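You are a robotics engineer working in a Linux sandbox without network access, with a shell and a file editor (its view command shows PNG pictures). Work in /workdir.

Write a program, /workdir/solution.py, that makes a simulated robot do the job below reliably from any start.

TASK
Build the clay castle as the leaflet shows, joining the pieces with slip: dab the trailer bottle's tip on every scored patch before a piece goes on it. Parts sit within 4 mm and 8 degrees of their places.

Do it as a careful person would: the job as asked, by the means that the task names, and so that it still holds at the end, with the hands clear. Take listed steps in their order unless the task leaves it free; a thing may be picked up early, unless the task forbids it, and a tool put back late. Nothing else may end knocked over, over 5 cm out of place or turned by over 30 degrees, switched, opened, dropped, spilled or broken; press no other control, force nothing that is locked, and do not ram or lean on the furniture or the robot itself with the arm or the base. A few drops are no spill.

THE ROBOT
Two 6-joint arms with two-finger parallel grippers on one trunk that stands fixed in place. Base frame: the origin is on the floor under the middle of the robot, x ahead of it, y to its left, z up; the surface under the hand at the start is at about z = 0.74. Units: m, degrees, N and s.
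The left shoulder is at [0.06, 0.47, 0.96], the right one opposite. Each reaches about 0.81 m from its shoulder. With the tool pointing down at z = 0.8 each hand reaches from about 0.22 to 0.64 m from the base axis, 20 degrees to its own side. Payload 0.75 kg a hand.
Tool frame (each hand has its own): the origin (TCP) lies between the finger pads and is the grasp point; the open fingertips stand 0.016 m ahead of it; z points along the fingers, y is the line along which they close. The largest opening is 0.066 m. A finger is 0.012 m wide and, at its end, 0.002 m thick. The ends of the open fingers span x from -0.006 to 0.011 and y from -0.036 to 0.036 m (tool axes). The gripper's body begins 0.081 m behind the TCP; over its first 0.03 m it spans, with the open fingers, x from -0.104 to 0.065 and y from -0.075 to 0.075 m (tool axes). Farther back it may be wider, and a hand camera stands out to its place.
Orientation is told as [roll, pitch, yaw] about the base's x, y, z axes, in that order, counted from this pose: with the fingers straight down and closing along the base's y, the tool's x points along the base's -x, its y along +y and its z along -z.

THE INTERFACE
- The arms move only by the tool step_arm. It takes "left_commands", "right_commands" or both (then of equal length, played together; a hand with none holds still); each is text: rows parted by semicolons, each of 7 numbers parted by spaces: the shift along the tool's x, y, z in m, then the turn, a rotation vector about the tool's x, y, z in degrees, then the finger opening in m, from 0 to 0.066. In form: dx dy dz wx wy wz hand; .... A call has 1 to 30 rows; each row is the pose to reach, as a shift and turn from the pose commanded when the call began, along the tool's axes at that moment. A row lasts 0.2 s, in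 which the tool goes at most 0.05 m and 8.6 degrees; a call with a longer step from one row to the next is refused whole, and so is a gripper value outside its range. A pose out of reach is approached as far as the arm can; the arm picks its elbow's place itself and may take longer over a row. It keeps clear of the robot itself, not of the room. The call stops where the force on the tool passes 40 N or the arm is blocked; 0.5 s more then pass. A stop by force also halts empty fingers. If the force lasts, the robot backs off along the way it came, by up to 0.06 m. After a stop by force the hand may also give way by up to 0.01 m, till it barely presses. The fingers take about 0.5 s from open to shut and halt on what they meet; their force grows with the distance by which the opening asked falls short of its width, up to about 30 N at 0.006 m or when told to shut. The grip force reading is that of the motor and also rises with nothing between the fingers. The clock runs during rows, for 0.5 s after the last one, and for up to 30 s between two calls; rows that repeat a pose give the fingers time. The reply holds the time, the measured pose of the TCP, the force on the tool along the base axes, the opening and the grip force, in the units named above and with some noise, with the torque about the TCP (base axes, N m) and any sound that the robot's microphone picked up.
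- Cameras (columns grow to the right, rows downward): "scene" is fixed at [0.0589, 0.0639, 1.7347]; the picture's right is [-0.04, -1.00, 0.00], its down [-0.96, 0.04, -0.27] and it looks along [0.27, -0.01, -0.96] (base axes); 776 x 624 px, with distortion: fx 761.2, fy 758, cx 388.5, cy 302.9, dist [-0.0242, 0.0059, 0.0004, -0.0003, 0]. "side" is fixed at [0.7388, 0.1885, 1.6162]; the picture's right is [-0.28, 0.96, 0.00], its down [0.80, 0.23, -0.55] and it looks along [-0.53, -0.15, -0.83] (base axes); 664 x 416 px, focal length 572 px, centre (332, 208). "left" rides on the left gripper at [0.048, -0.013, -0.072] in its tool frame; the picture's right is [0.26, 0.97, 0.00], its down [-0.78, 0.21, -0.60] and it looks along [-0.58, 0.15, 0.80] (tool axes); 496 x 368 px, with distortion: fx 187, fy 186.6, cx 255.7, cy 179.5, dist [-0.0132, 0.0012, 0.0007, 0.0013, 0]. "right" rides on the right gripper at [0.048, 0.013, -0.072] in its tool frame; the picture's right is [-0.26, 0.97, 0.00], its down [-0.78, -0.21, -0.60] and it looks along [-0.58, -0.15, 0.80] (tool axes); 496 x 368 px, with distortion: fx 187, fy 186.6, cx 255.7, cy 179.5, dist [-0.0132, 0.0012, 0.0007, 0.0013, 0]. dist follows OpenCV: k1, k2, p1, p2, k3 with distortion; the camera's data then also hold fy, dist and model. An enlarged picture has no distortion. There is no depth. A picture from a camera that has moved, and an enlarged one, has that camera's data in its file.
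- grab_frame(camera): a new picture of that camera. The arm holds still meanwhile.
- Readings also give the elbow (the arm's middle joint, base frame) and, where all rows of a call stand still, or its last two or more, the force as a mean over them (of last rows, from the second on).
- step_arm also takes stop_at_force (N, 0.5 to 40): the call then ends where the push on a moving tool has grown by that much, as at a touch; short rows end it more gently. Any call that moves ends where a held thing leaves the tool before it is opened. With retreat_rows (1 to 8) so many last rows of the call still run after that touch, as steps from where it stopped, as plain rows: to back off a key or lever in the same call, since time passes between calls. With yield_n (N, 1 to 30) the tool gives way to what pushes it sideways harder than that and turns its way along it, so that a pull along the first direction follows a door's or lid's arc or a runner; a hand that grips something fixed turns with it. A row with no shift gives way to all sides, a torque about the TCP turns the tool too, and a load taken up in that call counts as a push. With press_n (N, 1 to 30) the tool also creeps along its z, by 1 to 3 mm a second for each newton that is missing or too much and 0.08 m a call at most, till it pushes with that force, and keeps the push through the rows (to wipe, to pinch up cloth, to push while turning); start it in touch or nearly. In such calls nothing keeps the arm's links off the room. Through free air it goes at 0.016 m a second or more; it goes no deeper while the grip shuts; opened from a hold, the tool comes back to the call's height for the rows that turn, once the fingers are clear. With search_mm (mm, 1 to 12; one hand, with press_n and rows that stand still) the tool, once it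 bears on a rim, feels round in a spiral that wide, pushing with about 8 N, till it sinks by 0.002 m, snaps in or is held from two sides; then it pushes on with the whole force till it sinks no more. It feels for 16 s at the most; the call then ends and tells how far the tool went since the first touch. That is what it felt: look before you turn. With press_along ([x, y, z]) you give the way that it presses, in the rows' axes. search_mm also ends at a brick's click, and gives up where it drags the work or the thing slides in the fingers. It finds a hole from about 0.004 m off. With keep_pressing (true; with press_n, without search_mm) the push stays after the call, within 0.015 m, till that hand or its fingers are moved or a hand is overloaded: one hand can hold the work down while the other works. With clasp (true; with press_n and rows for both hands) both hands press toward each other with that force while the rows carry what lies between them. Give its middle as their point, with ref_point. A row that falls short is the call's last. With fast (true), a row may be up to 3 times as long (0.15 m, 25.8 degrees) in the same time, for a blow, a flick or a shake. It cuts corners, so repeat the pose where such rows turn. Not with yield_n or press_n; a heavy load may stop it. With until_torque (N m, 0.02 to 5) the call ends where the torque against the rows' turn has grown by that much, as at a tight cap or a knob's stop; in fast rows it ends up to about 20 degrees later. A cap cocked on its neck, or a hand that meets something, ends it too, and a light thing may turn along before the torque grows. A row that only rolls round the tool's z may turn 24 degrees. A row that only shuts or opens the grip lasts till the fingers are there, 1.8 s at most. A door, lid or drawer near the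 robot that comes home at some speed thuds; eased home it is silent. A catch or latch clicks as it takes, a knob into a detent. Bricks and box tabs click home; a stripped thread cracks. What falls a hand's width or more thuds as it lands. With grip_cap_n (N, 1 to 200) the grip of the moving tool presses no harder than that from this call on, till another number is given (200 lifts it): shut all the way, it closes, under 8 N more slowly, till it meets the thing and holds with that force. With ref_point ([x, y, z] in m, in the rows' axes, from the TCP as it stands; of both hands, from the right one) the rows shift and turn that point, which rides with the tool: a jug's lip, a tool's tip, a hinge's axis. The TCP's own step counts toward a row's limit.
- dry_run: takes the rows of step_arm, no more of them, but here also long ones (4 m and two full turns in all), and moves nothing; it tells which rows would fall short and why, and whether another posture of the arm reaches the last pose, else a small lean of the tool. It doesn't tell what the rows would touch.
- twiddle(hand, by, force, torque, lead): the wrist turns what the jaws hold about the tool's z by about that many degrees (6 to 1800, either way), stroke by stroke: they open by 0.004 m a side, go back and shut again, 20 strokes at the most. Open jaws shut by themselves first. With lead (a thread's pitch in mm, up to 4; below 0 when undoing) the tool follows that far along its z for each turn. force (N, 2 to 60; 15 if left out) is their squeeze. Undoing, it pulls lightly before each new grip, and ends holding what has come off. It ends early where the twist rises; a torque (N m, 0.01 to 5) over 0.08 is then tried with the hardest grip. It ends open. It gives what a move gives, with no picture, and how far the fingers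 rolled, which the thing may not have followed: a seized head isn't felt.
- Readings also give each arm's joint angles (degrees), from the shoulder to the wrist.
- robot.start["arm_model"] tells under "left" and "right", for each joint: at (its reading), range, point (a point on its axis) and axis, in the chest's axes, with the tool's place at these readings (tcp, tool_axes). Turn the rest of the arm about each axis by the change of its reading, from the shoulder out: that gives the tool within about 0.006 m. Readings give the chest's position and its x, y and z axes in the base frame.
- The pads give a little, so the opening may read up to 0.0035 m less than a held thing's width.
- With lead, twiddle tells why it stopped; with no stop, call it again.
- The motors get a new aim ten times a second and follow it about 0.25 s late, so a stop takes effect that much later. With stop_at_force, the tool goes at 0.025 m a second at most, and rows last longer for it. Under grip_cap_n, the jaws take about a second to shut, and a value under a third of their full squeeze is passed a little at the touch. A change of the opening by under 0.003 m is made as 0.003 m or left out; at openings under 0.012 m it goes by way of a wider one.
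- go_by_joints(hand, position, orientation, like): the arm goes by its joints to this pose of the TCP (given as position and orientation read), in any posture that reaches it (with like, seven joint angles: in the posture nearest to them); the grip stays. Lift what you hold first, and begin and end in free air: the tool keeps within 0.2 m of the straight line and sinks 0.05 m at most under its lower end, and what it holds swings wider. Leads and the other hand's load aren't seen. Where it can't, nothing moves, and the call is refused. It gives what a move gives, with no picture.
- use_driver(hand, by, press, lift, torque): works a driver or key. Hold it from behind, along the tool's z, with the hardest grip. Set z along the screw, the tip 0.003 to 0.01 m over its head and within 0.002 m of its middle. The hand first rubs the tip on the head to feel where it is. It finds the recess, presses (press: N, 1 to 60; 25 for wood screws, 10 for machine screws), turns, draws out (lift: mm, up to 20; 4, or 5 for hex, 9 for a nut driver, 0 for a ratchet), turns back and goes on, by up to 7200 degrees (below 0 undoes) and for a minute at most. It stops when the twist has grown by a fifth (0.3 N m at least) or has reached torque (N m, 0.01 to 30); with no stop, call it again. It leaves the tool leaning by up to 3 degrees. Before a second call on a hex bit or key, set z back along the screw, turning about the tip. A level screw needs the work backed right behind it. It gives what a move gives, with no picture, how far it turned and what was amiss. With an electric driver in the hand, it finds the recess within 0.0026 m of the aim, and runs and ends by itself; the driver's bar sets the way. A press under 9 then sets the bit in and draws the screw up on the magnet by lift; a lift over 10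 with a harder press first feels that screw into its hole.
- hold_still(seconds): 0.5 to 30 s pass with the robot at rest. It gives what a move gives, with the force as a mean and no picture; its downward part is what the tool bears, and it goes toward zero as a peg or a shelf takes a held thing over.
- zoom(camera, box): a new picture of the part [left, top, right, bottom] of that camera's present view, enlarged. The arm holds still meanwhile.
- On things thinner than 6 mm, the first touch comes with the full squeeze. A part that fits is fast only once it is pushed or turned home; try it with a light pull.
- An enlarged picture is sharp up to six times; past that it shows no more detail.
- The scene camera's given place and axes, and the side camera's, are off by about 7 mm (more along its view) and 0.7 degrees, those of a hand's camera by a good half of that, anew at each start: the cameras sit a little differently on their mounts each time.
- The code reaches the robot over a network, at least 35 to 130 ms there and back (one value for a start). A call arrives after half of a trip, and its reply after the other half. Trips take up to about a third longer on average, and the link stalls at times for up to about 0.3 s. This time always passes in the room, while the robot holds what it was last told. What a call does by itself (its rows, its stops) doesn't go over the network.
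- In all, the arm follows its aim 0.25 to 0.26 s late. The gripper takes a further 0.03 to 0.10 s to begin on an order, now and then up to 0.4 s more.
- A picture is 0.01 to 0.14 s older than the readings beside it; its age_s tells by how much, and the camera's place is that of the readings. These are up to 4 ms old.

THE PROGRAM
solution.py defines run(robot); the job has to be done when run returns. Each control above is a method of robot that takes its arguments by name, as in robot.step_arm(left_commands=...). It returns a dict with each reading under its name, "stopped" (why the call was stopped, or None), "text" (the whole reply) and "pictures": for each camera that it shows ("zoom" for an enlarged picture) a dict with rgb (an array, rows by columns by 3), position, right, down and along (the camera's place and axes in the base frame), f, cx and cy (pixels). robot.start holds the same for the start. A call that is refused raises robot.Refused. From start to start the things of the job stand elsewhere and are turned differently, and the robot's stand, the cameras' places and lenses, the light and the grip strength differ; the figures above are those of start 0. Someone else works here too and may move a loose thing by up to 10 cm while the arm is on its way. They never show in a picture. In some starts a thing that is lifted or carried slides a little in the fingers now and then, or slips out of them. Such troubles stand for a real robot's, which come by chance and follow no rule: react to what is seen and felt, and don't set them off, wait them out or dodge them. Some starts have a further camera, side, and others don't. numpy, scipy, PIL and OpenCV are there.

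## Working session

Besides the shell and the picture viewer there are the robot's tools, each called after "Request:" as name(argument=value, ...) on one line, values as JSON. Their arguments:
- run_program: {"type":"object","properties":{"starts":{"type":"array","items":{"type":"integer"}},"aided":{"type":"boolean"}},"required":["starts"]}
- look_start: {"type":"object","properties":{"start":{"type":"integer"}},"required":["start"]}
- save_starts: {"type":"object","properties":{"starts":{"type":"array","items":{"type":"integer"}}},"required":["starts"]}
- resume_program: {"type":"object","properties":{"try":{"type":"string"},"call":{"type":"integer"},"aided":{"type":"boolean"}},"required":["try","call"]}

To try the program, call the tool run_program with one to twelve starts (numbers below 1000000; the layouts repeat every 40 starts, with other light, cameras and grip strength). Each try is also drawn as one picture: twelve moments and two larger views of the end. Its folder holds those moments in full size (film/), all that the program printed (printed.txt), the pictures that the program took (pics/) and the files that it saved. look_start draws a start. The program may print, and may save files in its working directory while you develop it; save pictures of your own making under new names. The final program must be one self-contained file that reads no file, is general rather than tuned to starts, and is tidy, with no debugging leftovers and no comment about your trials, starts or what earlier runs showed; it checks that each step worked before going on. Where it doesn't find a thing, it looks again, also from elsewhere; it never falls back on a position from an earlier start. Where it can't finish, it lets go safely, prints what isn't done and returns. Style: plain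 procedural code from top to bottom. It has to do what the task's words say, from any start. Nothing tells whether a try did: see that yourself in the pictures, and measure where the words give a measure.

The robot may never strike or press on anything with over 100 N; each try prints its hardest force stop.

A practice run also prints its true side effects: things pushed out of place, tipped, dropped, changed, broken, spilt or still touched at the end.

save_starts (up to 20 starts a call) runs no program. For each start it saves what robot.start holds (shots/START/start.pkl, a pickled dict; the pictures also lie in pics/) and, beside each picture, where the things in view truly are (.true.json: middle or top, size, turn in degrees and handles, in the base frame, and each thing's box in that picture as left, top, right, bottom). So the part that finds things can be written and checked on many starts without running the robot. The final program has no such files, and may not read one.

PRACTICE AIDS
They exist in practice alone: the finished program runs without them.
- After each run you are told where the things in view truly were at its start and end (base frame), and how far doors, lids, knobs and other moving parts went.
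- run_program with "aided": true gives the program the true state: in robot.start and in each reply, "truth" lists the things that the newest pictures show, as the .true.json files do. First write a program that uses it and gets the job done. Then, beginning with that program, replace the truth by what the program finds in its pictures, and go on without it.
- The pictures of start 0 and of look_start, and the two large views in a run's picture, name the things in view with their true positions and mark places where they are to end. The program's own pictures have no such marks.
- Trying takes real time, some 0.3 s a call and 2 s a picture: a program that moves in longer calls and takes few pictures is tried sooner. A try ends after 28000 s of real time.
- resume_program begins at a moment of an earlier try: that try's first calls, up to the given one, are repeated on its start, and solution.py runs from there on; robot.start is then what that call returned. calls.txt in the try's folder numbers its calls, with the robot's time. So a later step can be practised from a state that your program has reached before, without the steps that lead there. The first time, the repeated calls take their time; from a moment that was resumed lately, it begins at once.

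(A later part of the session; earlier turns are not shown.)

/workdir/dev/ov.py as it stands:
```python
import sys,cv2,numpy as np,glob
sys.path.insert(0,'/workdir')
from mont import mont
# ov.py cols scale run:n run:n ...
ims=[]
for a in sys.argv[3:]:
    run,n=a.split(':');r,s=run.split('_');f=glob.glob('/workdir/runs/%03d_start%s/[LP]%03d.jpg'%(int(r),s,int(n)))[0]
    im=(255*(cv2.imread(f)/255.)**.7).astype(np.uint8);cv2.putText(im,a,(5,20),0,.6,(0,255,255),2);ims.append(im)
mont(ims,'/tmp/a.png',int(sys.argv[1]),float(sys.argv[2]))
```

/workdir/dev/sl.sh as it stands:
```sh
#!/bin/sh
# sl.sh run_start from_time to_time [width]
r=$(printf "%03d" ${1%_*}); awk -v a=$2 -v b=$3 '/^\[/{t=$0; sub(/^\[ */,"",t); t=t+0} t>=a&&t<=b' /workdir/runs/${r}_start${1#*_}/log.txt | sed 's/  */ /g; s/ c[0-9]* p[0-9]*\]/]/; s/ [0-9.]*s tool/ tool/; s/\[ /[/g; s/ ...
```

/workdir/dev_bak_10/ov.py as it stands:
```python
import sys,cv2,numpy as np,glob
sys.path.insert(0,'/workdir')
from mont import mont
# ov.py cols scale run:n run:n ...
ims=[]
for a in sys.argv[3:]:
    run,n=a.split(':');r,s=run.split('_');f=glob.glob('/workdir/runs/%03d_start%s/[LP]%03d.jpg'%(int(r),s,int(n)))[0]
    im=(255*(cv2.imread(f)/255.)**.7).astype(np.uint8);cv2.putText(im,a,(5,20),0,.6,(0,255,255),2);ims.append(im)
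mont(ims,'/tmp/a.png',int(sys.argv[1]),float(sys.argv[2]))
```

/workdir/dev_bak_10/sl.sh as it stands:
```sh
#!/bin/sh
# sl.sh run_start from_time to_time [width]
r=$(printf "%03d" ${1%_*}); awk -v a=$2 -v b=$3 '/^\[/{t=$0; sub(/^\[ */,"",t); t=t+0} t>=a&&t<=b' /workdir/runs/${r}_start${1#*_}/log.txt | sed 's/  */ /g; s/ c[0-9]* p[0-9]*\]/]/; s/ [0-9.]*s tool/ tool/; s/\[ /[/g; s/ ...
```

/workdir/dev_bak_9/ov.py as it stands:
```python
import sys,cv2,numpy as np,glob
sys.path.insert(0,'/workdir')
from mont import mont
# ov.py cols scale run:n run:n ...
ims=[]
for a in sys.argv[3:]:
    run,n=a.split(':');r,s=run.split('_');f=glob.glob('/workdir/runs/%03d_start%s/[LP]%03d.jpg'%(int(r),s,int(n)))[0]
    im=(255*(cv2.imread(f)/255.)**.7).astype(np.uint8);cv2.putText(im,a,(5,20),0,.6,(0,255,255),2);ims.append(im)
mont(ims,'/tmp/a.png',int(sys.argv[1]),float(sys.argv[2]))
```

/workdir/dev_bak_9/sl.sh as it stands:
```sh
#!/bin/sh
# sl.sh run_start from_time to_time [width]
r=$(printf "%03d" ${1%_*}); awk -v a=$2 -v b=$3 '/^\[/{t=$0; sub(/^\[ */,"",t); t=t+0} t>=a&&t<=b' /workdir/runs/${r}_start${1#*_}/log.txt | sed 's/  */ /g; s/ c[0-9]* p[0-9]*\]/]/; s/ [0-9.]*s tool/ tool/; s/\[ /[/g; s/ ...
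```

```bash
cd /workdir; python3 dev/score.py 58 2>&1 | tail -30; cd dev; sh sl.sh 58_5019 760 935 200
```

```text
058_start5019 11 max 415.5 mm 28 deg tilt 90 | roun(-163.9,-123.8,-10.0) cone(142.1,-103.6,-80.0) roun(-263.4,74.3,-25.0) cone(211.5,-149.0,-80.0) squa(-365.5,-178.9,-84.0) pyra(-35.8,-144.6,-104.0)
058_start6000 11 max 3.4 mm 1 deg tilt 1 | gate(3.0,-1.5,0.0) shor(-2.0,0.5,0.0)
058_start6006 11 max 2.1 mm 0 deg tilt 1 | wind(1.0,-1.5,0.0) shor(1.0,-1.5,0.0) shor(-2.0,-0.5,0.0)
058_start6009 11 max 3.6 mm 1 deg tilt 2 | roun(-1.1,-1.6,1.0) cone(-3.0,1.0,1.0) cone(-2.1,-1.4,1.0) batt(-3.4,0.5,1.0) squa(-2.7,-0.7,-0.0)
058_start6013 11 max 2.7 mm 0 deg tilt 1 | wind(-1.0,2.5,0.0)
058_start6019 11 max 6.6 mm 1 deg tilt 5 | wind(-0.8,6.5,0.0) roun(1.9,0.0,1.0) cone(1.9,-1.0,1.0) batt(-0.5,2.5,-0.0)
058_start6024 11 max 2.2 mm 1 deg tilt 1 | shor(-1.0,-1.5,0.0) roun(0.3,1.5,1.0) cone(1.3,1.5,1.0) shor(-2.0,0.5,0.0)
058_start6027 11 max 2.3 mm 1 deg tilt 1 | gate(-1.0,-1.5,0.0) shor(-2.0,0.5,1.0) roun(-0.3,-1.5,1.0) shor(-2.0,-0.5,0.0) squa(-2.0,-0.5,-0.0)
058_start6028 11 max 2.5 mm 1 deg tilt 1 | wind(1.0,1.5,0.0) shor(-2.0,-1.5,0.0) shor(-2.0,-0.5,0.0) batt(-2.0,0.5,-0.0)
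058_start6030 11 max 2.3 mm 1 deg tilt 2 | wind(-1.0,1.5,0.0) shor(-1.0,1.5,1.0) squa(-2.0,-0.5,1.0) pyra(-1.0,-1.5,1.0)
058_start6032 11 max 2.9 mm 1 deg tilt 2 | cone(0.5,2.7,1.0) shor(-1.7,-0.8,0.0) roun(-0.5,2.8,0.0) squa(1.4,-0.6,1.0)
058_start6035 11 max 2.8 mm 1 deg tilt 1 | shor(-2.3,1.1,0.0) roun(-2.5,0.8,1.0) cone(-2.5,0.8,-0.0) squa(-0.3,2.5,-0.0)
[760] touch miss [-0.8 0. 1.3][-0.1 -0.2 0.2] F [-0.9, -0.8, 6.5]
[763] touch miss [1. 0.2 1.][0.1 -0.4 0.2] F [5.6, 3.8, 8.9]
[766] L105 r q1.06 h0.90 tool[0.2 0. 0.][0. 0 -0.1] held(247)[0 0 -0.][-0.1 0 -0.2] true-mine [5. -0.7 -0.8]
[766] dab_patch [29. -21.5 65.] grip 19 in view True
[769] L106 r q0.86 h0.92 tool[-0.1 0.1 -0.6][0. 0. 0.2] floor(247,0.87,0.77)[0. 0. 0.][0 0. -0.1] held(246)[0 0. 0.][0.1 0 0.4] true-mine [-0.4 -0.6 0.7]
[771] miss [-0.5 0.9 -0.4][-0.3 -0.2 0.1] F [0.9, -0.6, 0.8]
[771] L107 r q1.01 h0.90 tool[0.1 -0.1 0.3][0. 0. -0.1] held(293)[0. 0. -0.][0. 0. 0.1] true-mine [0.1 -0.1 0.2]
[774] touch miss [0.4 -0.7 1.4][0.1 0. -0.4] F [-0.6, -0.7, 6.6]
[776] touch miss [-0.4 -0.6 1.1][-0.1 0.3 0.1] F [-3.2, -3.1, 2.3]
[779] touch miss [0.8 -1.8 1.][0.1 -0.1 -0.1] F [1.7, 1.5, 4.8]
[782] L108 r q1.07 h0.94 tool[0.2 0.1 -0.1][0 0 -0.1] held(247)[0 0. -0.][0 0 -0.1] true-mine [0.3 -0.3 0.7]
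[782] is_bare -> BARE 0.0s
[785] miss [1. -2. -0.8][0.2 0.2 -0.4] F [1.2, -0.3, 1.1]
[785] L109 r q1.01 h0.89 tool[0 0. 0.3][0. 0. 0.1] held(294)[0.1 0 -0.][0. 0. -0.] true-mine [-0.2 -0.5 0.6]
[787] touch miss [1.1 -0.6 2.5][0. -0.2 0.1] F [3.3, 1.1, 7.7]
[790] touch miss [-0.7 -0.2 1.8][-0.1 0. 0.3] F [-0.7, -1.9, 3.7]
[792] touch miss [0.2 -0.3 1.5][0.1 0 0.] F [3.8, 1.6, 7.8]
[796] L110 r q1.07 h0.95 tool[0.2 -0.1 -0.1][0 0 -0.] held(247)[0. 0.1 0.][-0.1 0.1 -0.1] true-mine [0.6 -0.2 -0.2]
[796] is_bare -> BARE 0.0s
[796] put_down bottle on stand
[800] miss [0.4 1.4 1.3][0.2 -0.3 -0.1] F [-0.3, -0.1, 0.3]
[800] L111 r q0.95 h0.98 tool[-0.6 0.2 -0.][0.1 0.1 -0.] stand(79,0.97,0.87)[0.1 0. 0.][0 0. -0.] held(244)[0.4 0 3.6][-0.1 -0.4 -0.4] true-mine [0. 0.3 0.6]
[802] touch miss [0.4 -0.4 2.4][0. 0. 0.] F [0.0, -1.4, 5.5]
[802] touch_down -> -0.1 0.0s
[804] fingers 62.4 -> 62.4
[806] pick roof right tilt 10 at [505.9 -324.7 748.] cost 1.5 
[811] miss [0.6 -0.6 0.5][0.1 0.1 0.3] F [0.7, 1.2, 2.5]
[811] L112 r q0.91 h tool[0.4 0.1 0.4][0. 0 0.1] roof(373,0.93,0.90)[0.3 0.2 -0.][0 0 -0.1]
[813] miss [-0.8 -0.1 -0.7][0 0. -0.2] F [-0.2, -0.8, 1.9]
[814] fingers 0.0 -> 57.2
[816] bring_to_castle roof
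[823] L113 r q0.99 h0.86 tool[0.3 0. -0.][-0.1 0. -0.] floor(28,1.00,0.72)[0 0.1 -0.][0 0. 0.] held(484)[0.7 0.1 0.2][0.3 -0.1 -0.1] true-mine [-0.5 0.2 0.7]
[825] miss [-2.5 -0.9 -2.7][-0.6 0.5 0.] F [-4.1, -2.6, 0.6]
[825] L114 r q1.11 h0.86 tool[-0.1 0.1 0.][0. 0 -0.] held(486)[0 0. 0.][-0.1 0. -0.] true-mine [-0.7 0.2 1.3]
[827] miss [1.9 0.2 1.4][0. -0.3 0.1] F [1.1, 0.2, 0.5]
[827] L115 r q1.10 h0.85 tool[-0.1 0 0.1][0 0. -0.] held(487)[0. 0 -0.][0.1 0. 0.] true-mine [-0.2 0.1 1.]
[830] miss [-0.2 0.9 -0.2][0 -0.1 0.1] F [-1.0, -1.8, -0.1]
[830] L116 r q1.09 h0.85 tool[0.2 0 0.4][0 0 0.] held(486)[0. 0. -0.][-0.2 -0.1 -0.] true-mine [-0.4 0.4 0.3]
[833] touch miss [1. -0.6 3.1][0.5 0.1 0.2] F [2.2, 0.1, 7.0]
[833] touch_down -> 0.6 0.0s
[835] fingers 66.0 -> 66.0
[836] measure_castle 1
[838] L117 r q0.82 h tool[0. 0.2 -0.6][0 0. -0.] roof(282,0.84,0.80)[-0.1 0.2 -0.][0. 0. 0.] floor(159,0.99,0.93)[0.1 -0.3 0.1][0 0. 0.] true-mine [0.3 -0.6 0.6]
[838] SEAT roof off [0.1 0.3] true-mine [0.3 -0.7 0.7]
[838] take_in roof age [80, 63]
[838] measure_castle -1
[840] L118 r q0.83 h tool[-0.2 0.1 -0.4][-0.1 0 -0.] floor(526,0.85,0.80)[-0.1 -0.1 0.][0. 0.1 -0.1]
[840] seats true-mine win -0.7 -0.3 sho -0.3 -0.8 sho -0.2 -0.2 gat -0.0 0.0 roo 0.5 0.2
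[840] ROUND ['turret']
[840] pick turret left tilt 11 at [355.8 205.1 751.2] cost 6.7 
[851] miss [1.9 -0.1 2.7][0.2 -0.3 0.1] F [0.3, 0.3, 2.6]
[851] L119 l q0.78 h tool[0.1 -1.2 -0.1][0 0.1 -0.1] turret(138,0.80,0.61)[0.5 -0.2 -1.][-0.7 -1.9 -0.9]
[853] miss [0.3 1.1 0.2][0. 0.2 0.2] F [1.1, 0.2, 2.4]
[853] L120 l q0.78 h tool[0.1 -0.3 0.][0 0 -0.] turret(116,0.80,0.52)[0.4 -0.5 -0.1][0.5 2.1 0.6]
[856] miss [0.8 0.4 6.5][-0.4 -0.2 0.1] F [-4.1, 4.7, 21.6]
!!!! 858 s: the left arm stopped: stopped in row 8 (left hand): the force on the tool passed its limit at 44 N (the readings are from after the stop); the commanded pose is now the measured one
[858] recover 
[864] P121 0.3s lost [] tipped [('bottle', 0), ('turret', 92), ('tower', 68)] unknown []
[864] ROUND ['turret']
[864] pick turret left tilt 12 at [356.8 204.4 750.1] cost 6.7 
[872] miss [2.3 -1.9 -6.][-0.3 -1.1 0.5] F [1.4, -0.3, 2.8]
[872] L122 l q0.79 h tool[0.1 -0.1 -0.][0. 0. 0.] turret(148,0.81,0.62)[0.1 -0.1 0.2][-0.2 -1.2 -0.2]
[874] miss [0 -0.3 0.2][0.1 -0.1 -0.1] F [2.0, 0.7, 2.5]
[874] L123 l q0.82 h tool[0. 0 0.][0. 0 -0.] turret(116,0.84,0.57)[0. -0.2 -0.1][0.4 1.2 0.2]
[877] miss [-0.7 0.1 6.5][-0.2 0.2 0.2] F [-4.6, 4.0, 22.4]
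[879] miss [0.7 -0.4 6.1][-0.3 -0.2 -0.2] F [-8.5, 8.7, 33.3]
!!!! 881 s: the left arm stopped: stopped in row 8 (left hand): the force on the tool passed its limit at 44 N (the readings are from after the stop); the commanded pose is now the measured one
[881] recover 
[887] P124 0.3s lost [] tipped [('bottle', 0), ('turret', 92), ('tower', 68)] unknown []
[887] ROUND ['turret']
[887] pick turret left tilt 12 at [356.9 204.1 750.1] cost 6.7 
[894] miss [3.7 -2.2 -15.2][0 -0.9 0.6] F [1.4, -1.1, 2.2]
[894] L125 l q0.88 h tool[0. -0.1 -0.][0 0. 0.] turret(160,0.90,0.81)[-0.1 0.2 0.3][-0.4 -1.4 -0.3]
[897] miss [0.1 -0.2 0.5][-0.1 -0.2 -0.5] F [1.5, -1.0, 2.0]
[897] L126 l q0.77 h tool[0. 0 0.1][0 0 0.] turret(115,0.79,0.50)[0.2 -0.1 -0.4][0.3 1.5 0.3]
[899] miss [-1.9 1.1 6.8][0. 0.2 0.2] F [-6.1, 6.1, 21.7]
[902] miss [1.9 -1. 6.4][-0.5 -0.2 0.] F [-10.3, 9.5, 33.7]
!!!! 904 s: the left arm stopped: stopped in row 8 (left hand): the force on the tool passed its limit at 45 N (the readings are from after the stop); the commanded pose is now the measured one
[904] recover 
[910] P127 0.3s lost [] tipped [('bottle', 0), ('turret', 92), ('tower', 68)] unknown []
[910] ROUND ['turret']
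[910] pick turret left tilt 12 at [357. 204.1 750.] cost 6.7 
[917] miss [5.3 -3.7 -24.5][0.3 -0.7 0.6] F [2.0, -1.1, 2.4]
[917] L128 l q0.80 h tool[-0.1 -0.1 -0.1][0. 0. -0.] turret(174,0.82,0.68)[-0.1 0.2 0.5][-0.2 -1.3 -0.1]
[920] miss [1.6 -0.2 1.6][0 0.1 0.1] F [1.6, 0.1, 2.5]
[920] L129 l q0.77 h tool[0. 0 0.1][0 0 -0.] turret(114,0.80,0.49)[0. -0.2 -0.4][0.4 1.5 0.3]
[922] miss [-1.5 1. 6.4][-0.2 -0.2 0.1] F [-6.2, 4.8, 21.8]
!!!! 925 s: the left arm stopped: stopped in row 8 (left hand): the force on the tool passed its limit at 45 N (the readings are from after the stop); the commanded pose is now the measured one
[925] recover 
!!!! 926 s: the left arm stopped: stopped in row 3 (left hand): the force on the tool passed its limit at 45 N (the readings are from after the stop); the commanded pose is now the measured one
[926] recover 
!!!! 927 s: the left arm stopped: stopped in row 3 (left hand): the force on the tool passed its limit at 45 N (the readings are from after the stop); the commanded pose is now the measured one
[927] recover 
!!!! 928 s: the left arm stopped: stopped in row 3 (left hand): the force on the tool passed its limit at 46 N (the readings are from after the stop); the commanded pose is now the measured one
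[928] recover 
!!!! 929 s: the left arm stopped: stopped in row 3 (left hand): the force on the tool passed its limit at 47 N (the readings are from after the stop); the commanded pose is now the measured one
[929] recover 
!!!! 930 s: the left arm stopped: stopped in row 3 (left hand): the force on the tool passed its limit at 46 N (the readings are from after the stop); the commanded pose is now the measured one
[930] recover 
!!!! 931 s: the left arm stopped: stopped in row 3 (left hand): the force on the tool passed its limit at 47 N (the readings are from after the stop); the commanded pose is now the measured one
[931] recover 
!!!! 932 s: the left arm stopped: stopped in row 3 (left hand): the force on the tool passed its limit at 47 N (the readings are from after the stop); the commanded pose is now the measured one
[932] END
```

View /workdir/runs/058_start5019/film.png

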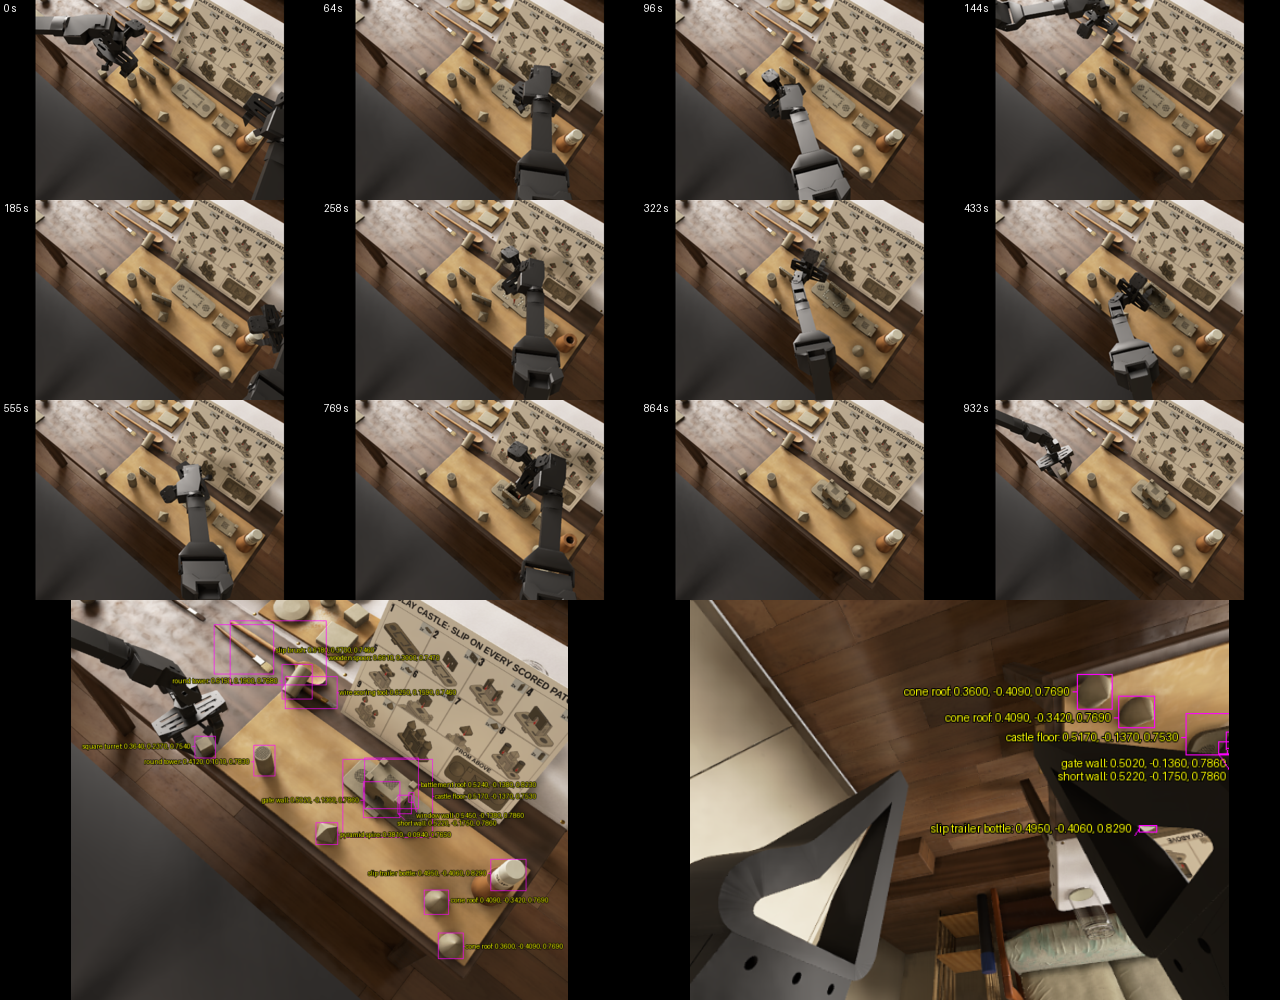

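```bash
cd /workdir/dev; python3 ov.py 2 1.5 58_5019:119 58_5019:120 58_5019:125 58_5019:126; sh sl.sh 58_5019 0 200 220 | head -70
```

```text
[0] recover 
[9] P1 38.8s lost [] tipped [('bottle', 0), ('turret', 8), ('short wall', 0), ('short wall', 15), ('tower', 71)] unknown ['window wall', 'window wall', 'turret', 'short wall', 'tower']
[46] fingers 66.0 -> 66.0
[46] find_fingers -> True 0.1s
[46] L2 l q1.03 h tool[-9. -16.1 9.4][-0.6 0.1 -0.]
[48] L3 l q1.00 h tool[0.8 5.5 -2.8][0.2 -0.4 0.4]
[51] L4 l q0.99 h tool[-0.5 -4.8 2.1][0 -0.1 -0.]
[59] fingers 66.0 -> 66.0
[59] find_fingers -> True 0.1s
[59] L5 r q1.08 h tool[-5.1 -20.6 -0.2][0.9 2. -0.8]
[62] L6 r q0.95 h tool[-0.1 -1.3 0.4][0.1 -0.2 -0.]
[64] L7 r q1.02 h tool[0.4 0.4 -0.5][0.2 0.2 0.]
[64] ROUND ['window wall', 'short wall', 'short wall', 'gate wall']
[71] L8 l q0.65 h tool[-0.5 -2.4 0.8][0. 0.1 -0.1] turret(122,0.70,0.54)[7.3 6.7 17.4][-167.3 51.4 -10.8]
[77] L9 l q0.72 h tool[5.6 -0.4 -1.9][-0.3 -0.3 0.3] turret(135,0.74,0.64)[-9.9 -16.2 -6.9][93. -23.5 7.6]
[81] L10 l q0.87 h tool[0.2 -1.8 0.7][0.2 0. -0.2] turret(127,0.90,0.79)[-0.7 1.6 -1.5][-4.1 2.4 1.]
[96] L11 r q0.84 h tool[-1.1 0.5 0.1][0.3 0 0.] short wall(149,0.86,0.71)[0.1 0.3 -1.3][-0.7 0 0.8]
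[99] L12 r q0.83 h tool[-0.2 -0.9 0.7][0 0.2 -0.2] short wall(153,0.87,0.79)[0.7 -0.5 0.1][0.7 -0.4 0.1]
[104] L13 r q0.87 h tool[0. 1.4 -0.3][0.1 -0.2 -0.] short wall(139,0.90,0.74)[-17.8 -9. 11.4][-13.7 51.4 -0.]
[110] L14 r q0.74 h tool[-0.8 -0.1 0.8][0.4 0 0.1] short wall(127,0.81,0.47)[17.7 0. -9.9][-1.7 -49.6 -2.9]
[112] L15 r q0.74 h tool[0 0.1 0.2][0.1 0 0.1] short wall(90,0.76,0.50)[0.1 -0.2 0.8][-0.2 -1.4 -0.3]
[115] L16 r q0.64 h tool[-0.1 -0.4 0.2][0.1 -0.2 0.] short wall(134,0.69,0.52)[-6. 16.7 1.3][10.9 4.4 9.1]
[120] L17 r q0.60 h tool[0.2 -1. -1.3][0.1 0 0.1] short wall(130,0.62,0.36)[-0.1 6.1 4.5][-0.4 -3.2 -8.1]
[127] L18 r q0.70 h tool[0.1 -0.6 0.4][0.2 0. 0.] short wall(91,0.72,0.63)[-1.1 -12.7 -0.4][-10.4 -5. -1.5]
[137] L19 l q0.84 h tool[-0.9 -0.8 -1.][0. 0.1 -0.] tower(147,0.87,0.81)[-0.8 -0.5 3.][2.9 0.2 -0.1]
[142] L20 l q0.82 h tool[-0.4 1.2 0.8][0. -0.1 0.] tower(144,0.85,0.78)[0.4 -0.6 -3.8][-5.9 -3.7 -1.4]
[144] L21 l q0.80 h tool[-0.3 -1.1 -0.6][-0.1 0 -0.] tower(148,0.82,0.69)[-0.6 0.7 2.][0.2 0.7 -0.6]
[144] pick window wall left tilt 30 at [541.9 35.4 748.] cost 5.7 
[149] miss [0.9 -0.8 3.8][0.1 -0.1 -0.2] F [-3.6, 2.2, 1.4]
[149] L22 l q0.75 h tool[0.9 2.3 0.6][0.1 0. 0.1] window wall(283,0.85,0.47)[-0.3 -0.4 -0.][0. 0 0.3]
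[151] miss [0.9 0.9 -0.7][0 0.2 0.1] F [4.0, -1.8, 2.0]
[151] L23 l q0.74 h tool[0 0.6 -0.5][0. 0.1 -0.] window wall(295,0.90,0.46)[0.1 0.3 0.][0. 0 -0.]
[153] miss [-0.5 1.2 -0.6][0.3 -0.1 0.1] F [3.2, -2.5, 2.3]
[154] fingers 0.0 -> 9.4
[155] put_down window wall on board
[159] miss [-3.8 0. -0.7][0.1 0.2 -0.6] F [-1.0, 1.1, 1.4]
[159] L24 l q1.01 h0.76 tool[-0.1 0.3 0.][0 0.2 -0.] held(290)[-0.1 -1.7 3.5][0.5 -1.8 0.2] true-mine [-0.3 0.4 2.3]
[161] miss [2.1 1.5 0.1][-0.1 -0.2 0.1] F [2.1, -1.1, 1.6]
[161] L25 l q0.98 h0.77 tool[-0.1 0 0.1][0 0 0.] held(293)[0 0. 0.1][0 0. 0.] true-mine [0.2 1. 1.5]
[164] touch miss [0.7 0.7 1.3][0. 0.2 0.2] F [2.7, -1.7, 7.2]
[166] touch miss [0.8 1. 3.5][-0.1 0.3 0.3] F [1.6, -0.5, 3.5]
[166] touch_down -> -1.2 0.0s
[168] fingers 33.6 -> 33.3
[169] L26 l q0.61 h tool[0 -0.3 -0.2][0 0 -0.] window wall(294,0.76,0.33)[-0.5 0.8 0.][0 0.1 0.]
[169] pick bottle right tilt 20 at [492.1 -425.3 760.] cost 0.1 
[181] miss [1. -0.5 0.5][0. -0.3 0.2] F [-0.6, -1.8, 1.1]
[181] L27 r q0.94 h tool[-0.3 -0.6 -0.3][0.4 0.4 0.] bottle(182,0.96,0.88)[-0.5 0.5 0.1][0.2 0.2 0.]
[184] miss [-0.7 0.2 -1.4][-0.3 0. -0.2] F [1.3, -0.9, 1.5]
[185] fingers 0.0 -> 36.9
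[187] dab_patch [-30.8 22. 10.] grip 20 in view True
[191] L28 r q0.99 h0.88 tool[0.2 -0.1 -0.3][-0.2 0 0.] floor(75,1.00,0.70)[0. 0.1 0.][0. 0. -0.1] held(247)[-0.1 -0.5 0.5][0.2 -0.2 0.] true-mine [1.4 0.2 0.1]
[193] miss [-0.8 -1.6 -2.4][-0.4 0.6 0.1] F [-1.4, -1.0, -0.3]
[193] L29 r q1.11 h0.94 tool[0.1 -0.1 0.1][0.1 -0.1 -0.1] held(249)[0.1 0.1 0.1][0 0.1 -0.1] true-mine [0.7 0.3 0.3]
[195] touch miss [0. -0.6 1.2][0. -0.4 -0.2] F [0.2, -0.6, 2.3]
[198] touch miss [-0.7 0.9 1.][0.1 -0.3 0.1] F [0.9, -0.1, 2.8]
[200] touch miss [0 0.1 1.2][-0.1 -0.3 -0.1] F [-0.1, -1.0, 4.3]
```

View /tmp/a.png

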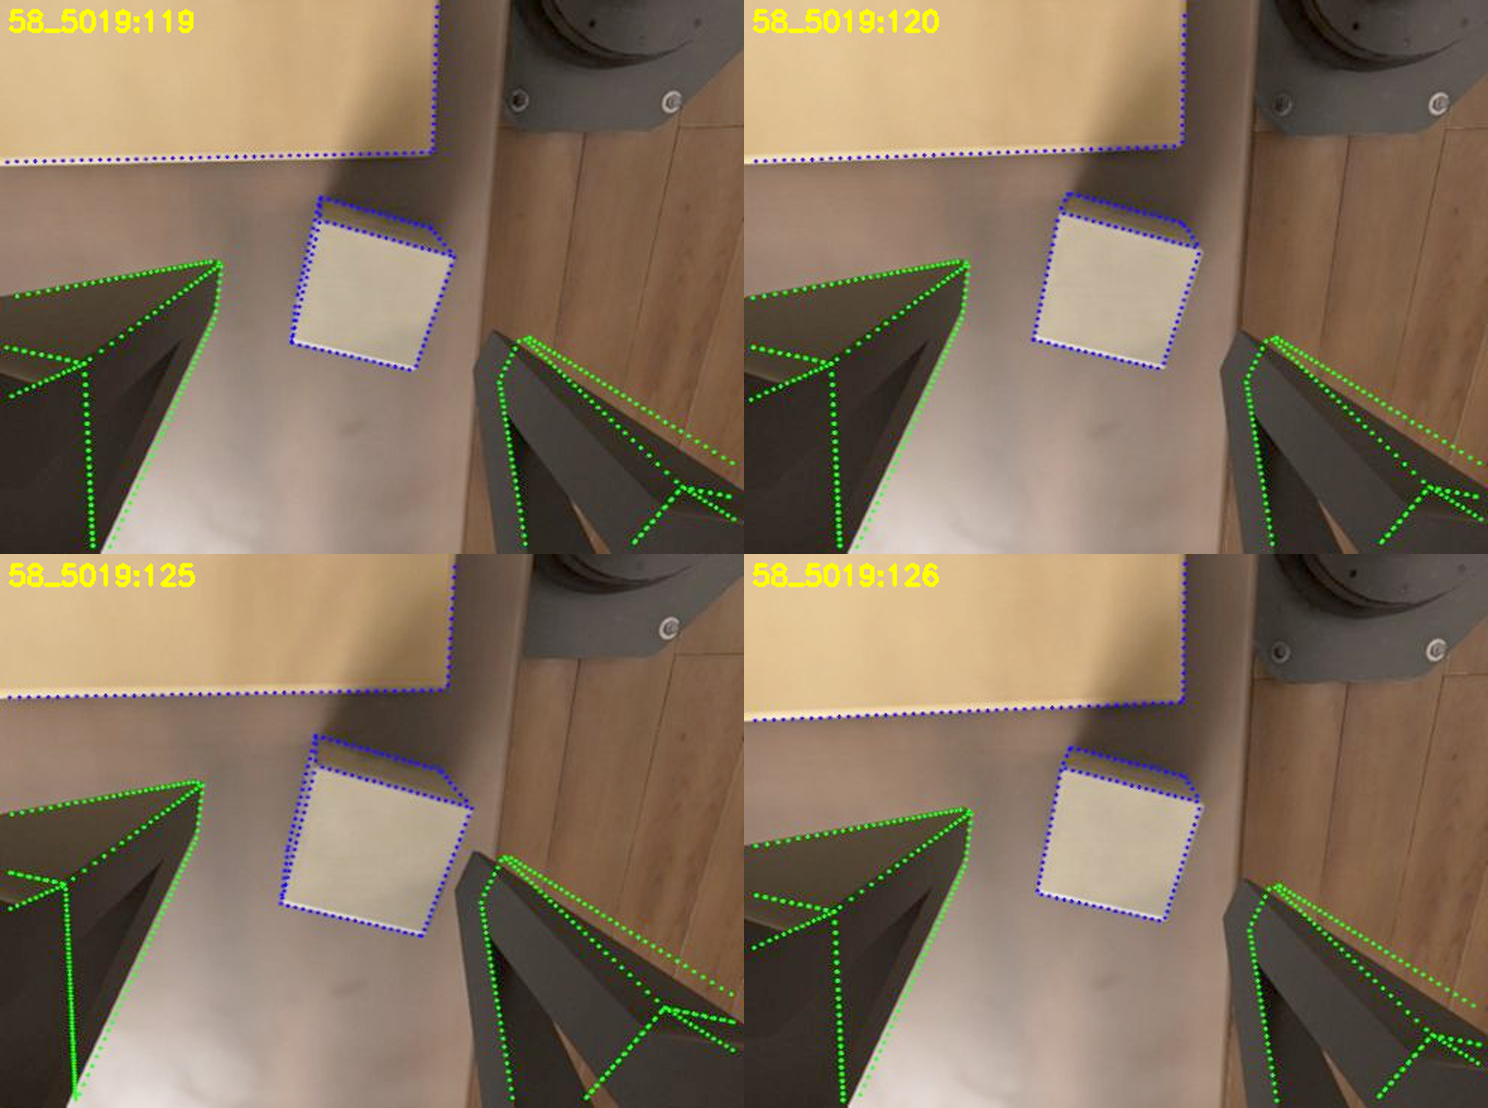

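```bash
cd /workdir/dev; python3 ov.py 3 1.0 58_5019:2 58_5019:3 58_5019:8 58_5019:9 58_5019:10 58_5019:22; grep -n "turret" p1_shapes.py | head -20; grep -n "^def " p7_look.py p8_locate.py p9_route.py pa_build.py p6_travel.py p4_arm.py p5_identify.py | awk -F'[ (]' '{printf "%s %s; ", $1, $2}'
```

```text
198:    "turret": solid([block((-14.7, 14.7), (-14.7, 14.7), (0, 27.8))], scored=[(0, 0, 28, 12, 12)], turns=4),
p7_look.py:5:def corners_of; p7_look.py:9:def hand_view; p7_look.py:24:def find_fingers; p7_look.py:38:def colours_of; p7_look.py:46:def best_fit; p7_look.py:74:def fit_held; p7_look.py:109:def loose_spread; p7_look.py:117:def camera_doubt; p7_look.py:127:def look; p7_look.py:175:def unseen_from; p7_look.py:183:def go_view; p7_look.py:210:def use_arm; p8_locate.py:8:def board_grid; p8_locate.py:12:def plan_of; p8_locate.py:22:def scene_plan; p8_locate.py:48:def hand_plan; p8_locate.py:56:def outline_kind; p8_locate.py:60:def take_over; p8_locate.py:76:def locate; p8_locate.py:110:def find_things; p8_locate.py:123:def bottle_is_home; p8_locate.py:127:def aligned; p8_locate.py:134:def telling_side; p8_locate.py:145:def refute; p8_locate.py:150:def inspect; p9_route.py:25:def grasps_of; p9_route.py:42:def way_out; p9_route.py:48:def corridor; p9_route.py:53:def crowding; p9_route.py:63:def roomy_opening; p9_route.py:72:def hand_costs; p9_route.py:85:def cheapest; p9_route.py:94:def free_places; p9_route.py:126:def cheapest_chain; p9_route.py:143:def askew; p9_route.py:150:def chain_through; p9_route.py:188:def route; p9_route.py:199:def best_place; pa_build.py:8:def clearing_height; pa_build.py:13:def closed_grip; pa_build.py:23:def close_on; pa_build.py:33:def pick; pa_build.py:68:def touch_down; pa_build.py:78:def release; pa_build.py:90:def rise_from; pa_build.py:95:def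 hover_over; pa_build.py:112:def held_corners; pa_build.py:116:def look_at_place; pa_build.py:124:def go_over; pa_build.py:140:def view_castle; pa_build.py:153:def put_down; pa_build.py:166:def put_away; pa_build.py:178:def lay_down; pa_build.py:192:def free_hand; pa_build.py:204:def move_on_board; pa_build.py:210:def clear_away; pa_build.py:229:def bring_near; pa_build.py:250:def aim_of; pa_build.py:261:def bring_to_castle; pa_build.py:275:def set_on_castle; pa_build.py:295:def shows_off_place; pa_build.py:304:def lift_off; pa_build.py:321:def set_anew; pa_build.py:339:def join; pa_build.py:361:def is_near; pa_build.py:367:def is_seated; pa_build.py:371:def joined_steps; pa_build.py:375:def shape_castle; pa_build.py:382:def take_in; pa_build.py:389:def measure_castle; pa_build.py:411:def find_seat; pa_build.py:429:def review; pa_build.py:443:def dab_spots; pa_build.py:454:def tip_in_view; pa_build.py:460:def dab_turn; pa_build.py:485:def bottle_carry; pa_build.py:506:def look_at_spots; pa_build.py:511:def is_bare; pa_build.py:524:def dab_patch; pa_build.py:563:def bring_bottle_home; pa_build.py:570:def dab; pa_build.py:597:def wait_till; pa_build.py:604:def leaflet_steps; pa_build.py:624:def stays_wet; pa_build.py:628:def build_round; pa_build.py:652:def recover; pa_build.py:671:def begin; pa_build.py:684:def work; pa_build.py:695:def finish; pa_build.py:713:def run; p6_travel.py:5:def present; p6_travel.py:10:def hand_solids; p6_travel.py:15:def with_load; p6_travel.py:22:def gap; p6_travel.py:40:def discomfort; p6_travel.py:48:def lifted; p6_travel.py:60:def steps_between; p6_travel.py:65:def ways_between; p6_travel.py:80:def way_to; p6_travel.py:116:def approach; p6_travel.py:124:def back_off; p6_travel.py:132:def park; p4_arm.py:16:def shoulder_of; p4_arm.py:20:def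 nearest_arm; p4_arm.py:24:def links; p4_arm.py:34:def joints_of; p4_arm.py:52:def small_move; p4_arm.py:56:def base_error; p4_arm.py:60:def tool_at; p4_arm.py:68:def joints_for; p4_arm.py:74:def joint_room; p4_arm.py:79:def read_pose; p4_arm.py:84:def take_readings; p4_arm.py:93:def new_arm; p4_arm.py:106:def send; p4_arm.py:135:def expected_lag; p4_arm.py:141:def drive; p4_arm.py:157:def raised; p4_arm.py:168:def settle; p4_arm.py:186:def set_fingers; p5_identify.py:8:def give_variants; p5_identify.py:23:def choose_variant; p5_identify.py:33:def scoring; p5_identify.py:49:def weigh; p5_identify.py:73:def tell_long_walls_apart; 
```

View /tmp/a.png

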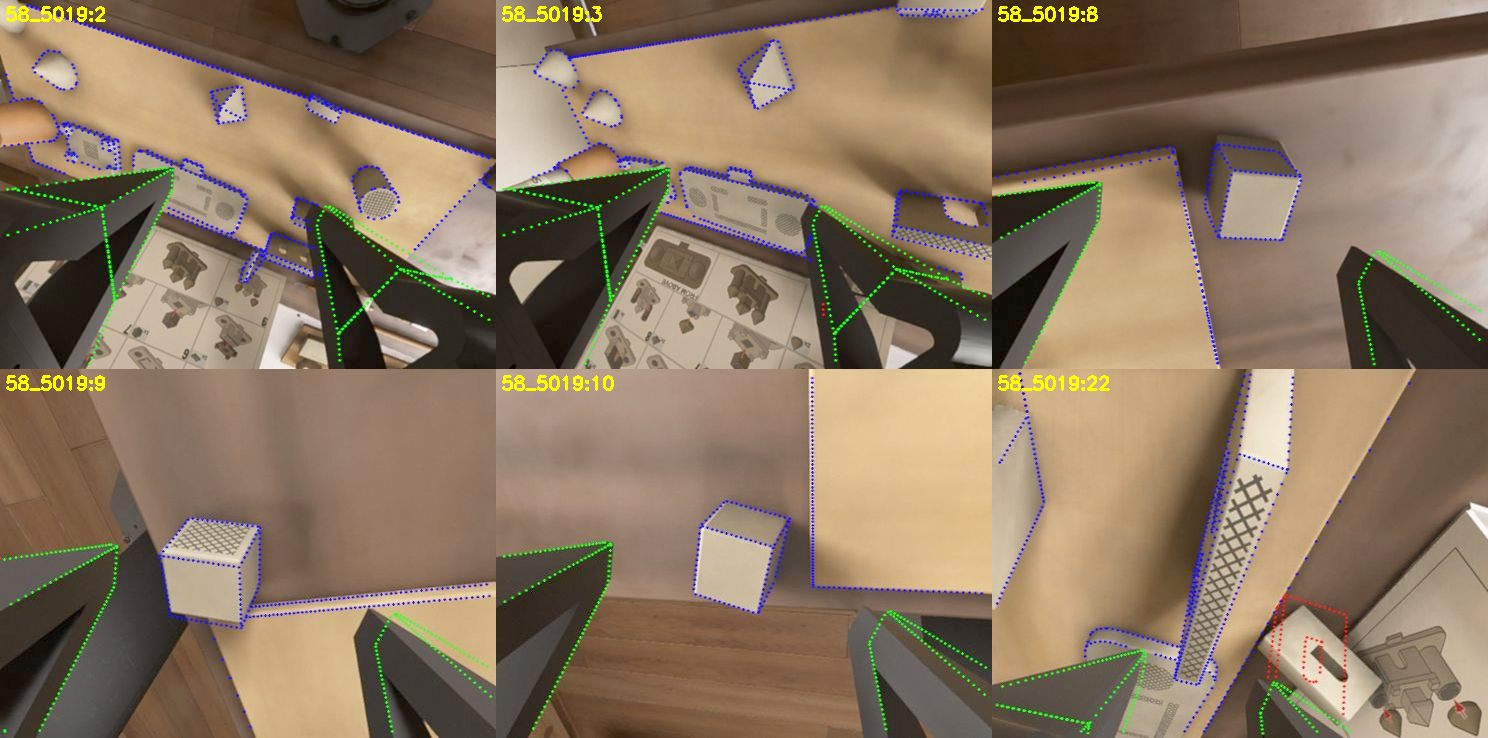

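```bash
cd /workdir/dev; sed -n 1,230p p7_look.py
```

```text
# ---------------------------------------------------------------- looking with a hand camera

def corners_of(*things):
    return np.vstack([apply(t.T, t.shape.corners) for t in things])


def hand_view(arm, points, least=0.5):
    """An enlarged picture of the hand's camera that holds these points, and at least that share of its field."""
    lens, tool = arm.lens, tool_at(arm)
    lens.T = tool @ arm.mount
    pixels = project(lens, points)
    low, high = np.clip([pixels.min(0) - 18, pixels.max(0) + 18], 0, lens.size)
    size = (lens.size * np.clip(((high - low) / lens.size).max(), least, 0.9)).astype(int)
    corner = np.clip((low + high - size) / 2, 0, lens.size - size).astype(int)
    reply = WORLD.robot.zoom(camera=arm.name, box=[int(n) for n in (*corner, *(corner + size))])
    view = view_of(reply["pictures"]["zoom"])
    view.T = lens.T
    view.riders = hand_solids(tool, arm.opening + MM * (arm.held is not None))[:2]
    return view


def find_fingers(arm):
    """Measure how the camera sits against the open fingers."""
    set_fingers(arm, WIDEST)
    tool = tool_at(arm)
    view = hand_view(arm, apply(tool, np.array([[0, -0.04, 0], [0, 0.04, 0]])), 0.4)
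    fingers, view.riders = view.riders, []
    for finger in fingers:
        finger.shape = solid(finger.shape.parts[:1])
    match = fit(view, fingers, [freedom(None, spread(3, 0.35), view.T[:3, 3].copy())], step=3)
    if match > 0.55:
        arm.mount = inverse(tool) @ view.T
    return match > 0.55


def colours_of(view, thing, others):
    """The picture's colours at points of a thing that the others do not hide."""
    points = apply(thing.T, inner_points(thing.shape, 80))
    pixels = project(view, points[~hidden(view.T[:3, 3], points, without(others, thing), 2 * MM)]).astype(int)
    pixels = pixels[((pixels >= 0) & (pixels < view.size)).all(1)]
    return channels(view)[pixels[:, 1], pixels[:, 0]]


def best_fit(view, things, focus, freedoms_for, tries, clay=None, **options):
    """Fit, try by try, till all agrees well. A try is a width of the freedoms and, if any, another pose for the
    first focus to start from. With clay, that focus must have this colour. Gives the best quality and freedoms."""
    movers = [view] + view.riders + things
    start, best = [t.T for t in movers], (-1.0,)
    for width, rival in tries:
        for thing, T in zip(movers, start):
            thing.T = T
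        if rival is not None:
            focus[0].T = rival
        freedoms = freedoms_for(width)
        overall = fit(view, things, freedoms, **options)
        quality = min([overall + 0.15] + [min(t.match * min(t.seen / 25, 1), t.firm + 0.3) for t in focus])
        quality -= 0.02 * width
        if clay is not None:
            tints = clay_tint(colours_of(view, focus[0], view.riders), clay)
            quality *= min(tints.sum() / (0.7 * len(tints) + 1), 1)
        if quality > best[0]:
            best = (quality, freedoms, [t.T for t in movers], [(t.seen, t.match, t.firm) for t in things])
        if quality > (0.68 if rival is None else 0.85):
            break
    for thing, T in zip(movers, best[2]):
        thing.T = T
    for thing, marks in zip(things, best[3]):
        thing.seen, thing.match, thing.firm = marks
    return best[:2]


def fit_held(arm, view):
    """Measure how the held thing sits in the fingers; it may have slid down or, after a jolt, swung about the pads.
    Where other things cover much of it, the last measure counts for more than this picture."""
    held, tool = arm.held, tool_at(arm)
    held.T, pads = tool @ arm.grip, apply(tool, PADS)
    free, shown = (len(edge_points(view, held, 3, [held], view.riders + screens)[0]) for screens in ([], present()))
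    if shown < min(0.6 * free, 120):
        view.riders.append(held)
        return
    covered = shown < 0.85 * free
    start, best, shift = tool @ (arm.grip if covered else arm.first_grip), (0.35, None), 0.6 if covered else 1.5
    # Each try: the swing that it starts from, how far it may have shifted, swung and sunk, and what speaks against it.
    # A wall shows only edge on, so that wrong poses fit it more easily.
    odds = 0.06 + 0.09 * ("wall" in held.kind) + 0.06 * covered
    tries = [(0, shift, 1.7 * shift, shift, 0), (0, shift, 1.7 * shift, 6, 0.8 * odds)]
    tries += [(swung, 2, 4, 3, odds + 0.1 * (not arm.jolted)) for swung in (0, 9, -9, 18, -18, 27, -27, 36, -36)]
    for count, (swung, shift, swing, sink, odds) in enumerate(tries):
        held.T = twisted(start, np.r_[0, 0, 0, swung * DEG * tool[:3, 1]], pads)
        factor = np.c_[spread([shift, 0.5, shift], [1.2, swing, 1.2], tool[:3, :3]), np.r_[sink * MM * UP, 0, 0, 0]]
        fit(view, [held], [freedom([held], factor, pads)], present(), step=3)
        quality = 0.7 * held.match * min(held.seen / min(0.6 * shown, 50), 1) + 0.3 * (1 - held.amiss) - odds
        if quality > best[0]:
            best = (quality, held.T)
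        if best[0] > (0.45 if count and not arm.jolted else 0.7):
            break
    if best[1] is None:
        raise Trouble(f"the {held.kind} is not seen in the fingers")
    held.T, arm.jolted = best[1], held is WORLD.bottle
    arm.grip = inverse(tool) @ held.T
    distance, angle = miss_of(arm.grip, arm.first_grip)
    if distance > 4 * MM or angle > 4 * DEG:
        arm.first_grip = arm.grip
    view.riders.append(held)


def loose_spread(thing, width):
    """How far a thing may be from where it was last seen."""
    if thing.flat:
        turn = min(2.5, 0.07 / thing.shape.radius) * (thing.shape.turns > 0)
        return seat_spread(thing, 1.8 * width, turn * width)
    return spread(3.0 * width, [6 * width, 6 * width, 6 * width * (thing.shape.turns > 0)], thing.T[:3, :3])


def camera_doubt(arm):
    """Let the local part of the arm's error fade with the way gone; gives how the errors move the tool."""
    kept = np.exp(-np.linalg.norm(arm.q - arm.last_look) / (25 * DEG)) if arm.last_look is not None else 1.0
    scale = np.r_[np.ones(18), np.full(6, kept)]
    arm.error, arm.last_look = arm.error * scale, arm.q
    arm.doubt = arm.doubt * np.outer(scale, scale) + np.diag(ERROR_SPREAD ** 2 * (1.001 - scale ** 2))
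    tool = tool_at(arm)
    return np.array([twist_between(tool, tool_at(arm, error=arm.error + 1e-5 * e)) / 1e-5 for e in np.eye(24)]).T


def look(arm, focus, points, least=0.5, rivals=(), widths=(1, 1, 2.5, 2.5)):
    """Take a picture of these points and fit all that it shows. This corrects the arm's error, the grip, and
    the poses of the things in focus. Out of focus, the castle's floor is the steadiest mark."""
    J = camera_doubt(arm)
    tool = tool_at(arm)
    view = hand_view(arm, points, least)
    if arm.held is not None:
        fit_held(arm, view)
    camera, S = view.T, J @ arm.doubt @ J.T
    things = view.things = [t for t in present() + [WORLD.board]
                            if among(t, focus) or len(edge_points(view, t, 8, plain=True)[0]) > 5]
    before = [t.T for t in things]
    if not focus and sum(len(edge_points(view, t, 4, things, view.riders)[0]) for t in things) < 100:
        return view

    def freedoms_for(width):
        return [freedom(None, np.linalg.cholesky(S), tool[:3, 3])] + [
            freedom([t], loose_spread(t, width if among(t, focus) else 0.35 if t is WORLD.floor else 0.8))
            for t in things]

    tries = [(1.5, T) for T in rivals] + [(width, None) for width in (widths if arm.looks > 1 else 8 * [1])]
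    doubtful = focus and not focus[0].sure
    quality, freedoms = best_fit(view, things, focus, freedoms_for, tries, arm.clay if doubtful else None,
                                 screens=[PLATFORM, WORLD.leaflet])
    if quality < (0.5 if doubtful else 0.42):
        for thing, T in zip(things, before):
            thing.T = T
        arm.looks = min(arm.looks, 2)
        raise Trouble(f"the {focus[0].kind if focus else 'table'} is not where the {arm.name} hand expected it")
    if arm.clay is None and among(WORLD.floor, things) and WORLD.floor.seen * WORLD.floor.match > 40:
        colours = colours_of(view, WORLD.floor, things + view.riders)
        arm.clay = np.median(colours, 0) if len(colours) > 8 else None
    for thing, T in zip(things, before):
        fitted, kept = thing.T, among(thing, focus)
        if len(thing.variants) > 1 and thing.match > 0.6 and (kept or thing.flat and not thing.known):
            weigh(view, thing, things + view.riders)
        if not kept and thing is not WORLD.floor:
            thing.T = T @ inverse(fitted) @ thing.T
        thing.missed = thing.seen > 60 and thing.match < 0.2
    tell_long_walls_apart()
    gain = arm.doubt @ J.T @ np.linalg.inv(S)
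    for _ in range(3):
        arm.error = arm.error + gain @ twist_between(tool_at(arm), view.T @ inverse(camera) @ tool)
    arm.doubt = arm.doubt - gain @ (S - freedoms[0].covariance) @ gain.T
    arm.looks += 1
    return view


def unseen_from(arm, tool, points, things):
    """How many of these points the camera would not show from this pose of the tool."""
    arm.lens.T = tool @ arm.mount
    eye, pixels = arm.lens.T[:3, 3], project(arm.lens, points)
    unseen = hidden(eye, points, with_load(arm, tool), 6 * MM) | hidden(eye, points + 2 * MM * UP, things)
    return (unseen | ((pixels < 25) | (pixels > arm.lens.size - 25)).any(1)).sum()


def go_view(arm, point, distance, wanted, marks=np.zeros((0, 3))):
    """Bring the camera that far from a point, as nearly in the wanted direction from it as is comfortable,
    and with the marks in view."""
    leans = [np.eye(3)] + [rot_about(np.array([np.cos(a), np.sin(a), 0]) * tilt * DEG)
                           for tilt in (15, 30, 45) for a in np.arange(8) * np.pi / 4]
    turns = np.array([lean @ rot_z(yaw * DEG) @ TOOL_DOWN for lean in leans for yaw in range(0, 360, 20)])
    sight = arm.mount[:3, :3] @ rot_x((20 if len(marks) else 12) * DEG) @ UP
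    tools = np.tile(np.eye(4), (len(turns), 1, 1))
    tools[:, :3, :3], tools[:, :3, 3] = turns, point - turns @ (arm.mount[:3, 3] + distance * sight)
    cost = discomfort(arm, tools) + 5 * (1 + turns @ sight @ wanted / np.linalg.norm(wanted))
    cost += 0.3 * np.nan_to_num(np.abs(joints_for(arm, tools) - arm.q).max(1))
    things = present() + WORLD.fixtures

    def hindrance(i):
        eye = apply(tools[i], arm.mount[:3, 3])
        if gap(with_load(arm, tools[i]), things) < (22 if arm.looks else 29) * MM or hidden(
                eye, np.array([point + 0.04 * (eye - point) / distance]), without(things, TABLE)).any():
            return np.inf
        return 0.7 * unseen_from(arm, tools[i], marks, things)

    best, total = cheapest(cost, hindrance)
    if total == np.inf:
        raise Trouble(f"the {arm.name} hand finds no place to look from")
    goal = joints_for(arm, tools[best])
    drive(arm, way_to(arm, goal) + [(goal, 3), (goal, 1)])


def use_arm(arm):
    """Clear the other arm away; on first use, learn this one's errors from a few looks at the board."""
    park(without(WORLD.arms, arm)[0])
    for attempt in range(7):
        if arm.looks >= 3 and arm.fingers_found:
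            return
        point = apply(WORLD.board.T, [arm.side * (0.1, 0.0, 0.17)[attempt % 3], 0, 0.03])
        wanted = np.array([(-0.5, 0.0, 1), (-0.1, -0.8 * arm.side, 1), (-0.3, 0.4 * arm.side, 1)][attempt % 3])
        arm.asked = WIDEST
        go_view(arm, point, 0.25 if arm.looks else 0.3, wanted)
        arm.fingers_found = arm.fingers_found or find_fingers(arm)
        try:
            look(arm, [], point[None], 0.8)
        except Trouble:
            continue
    raise Trouble(f"the {arm.name} hand does not recognise the table")
```

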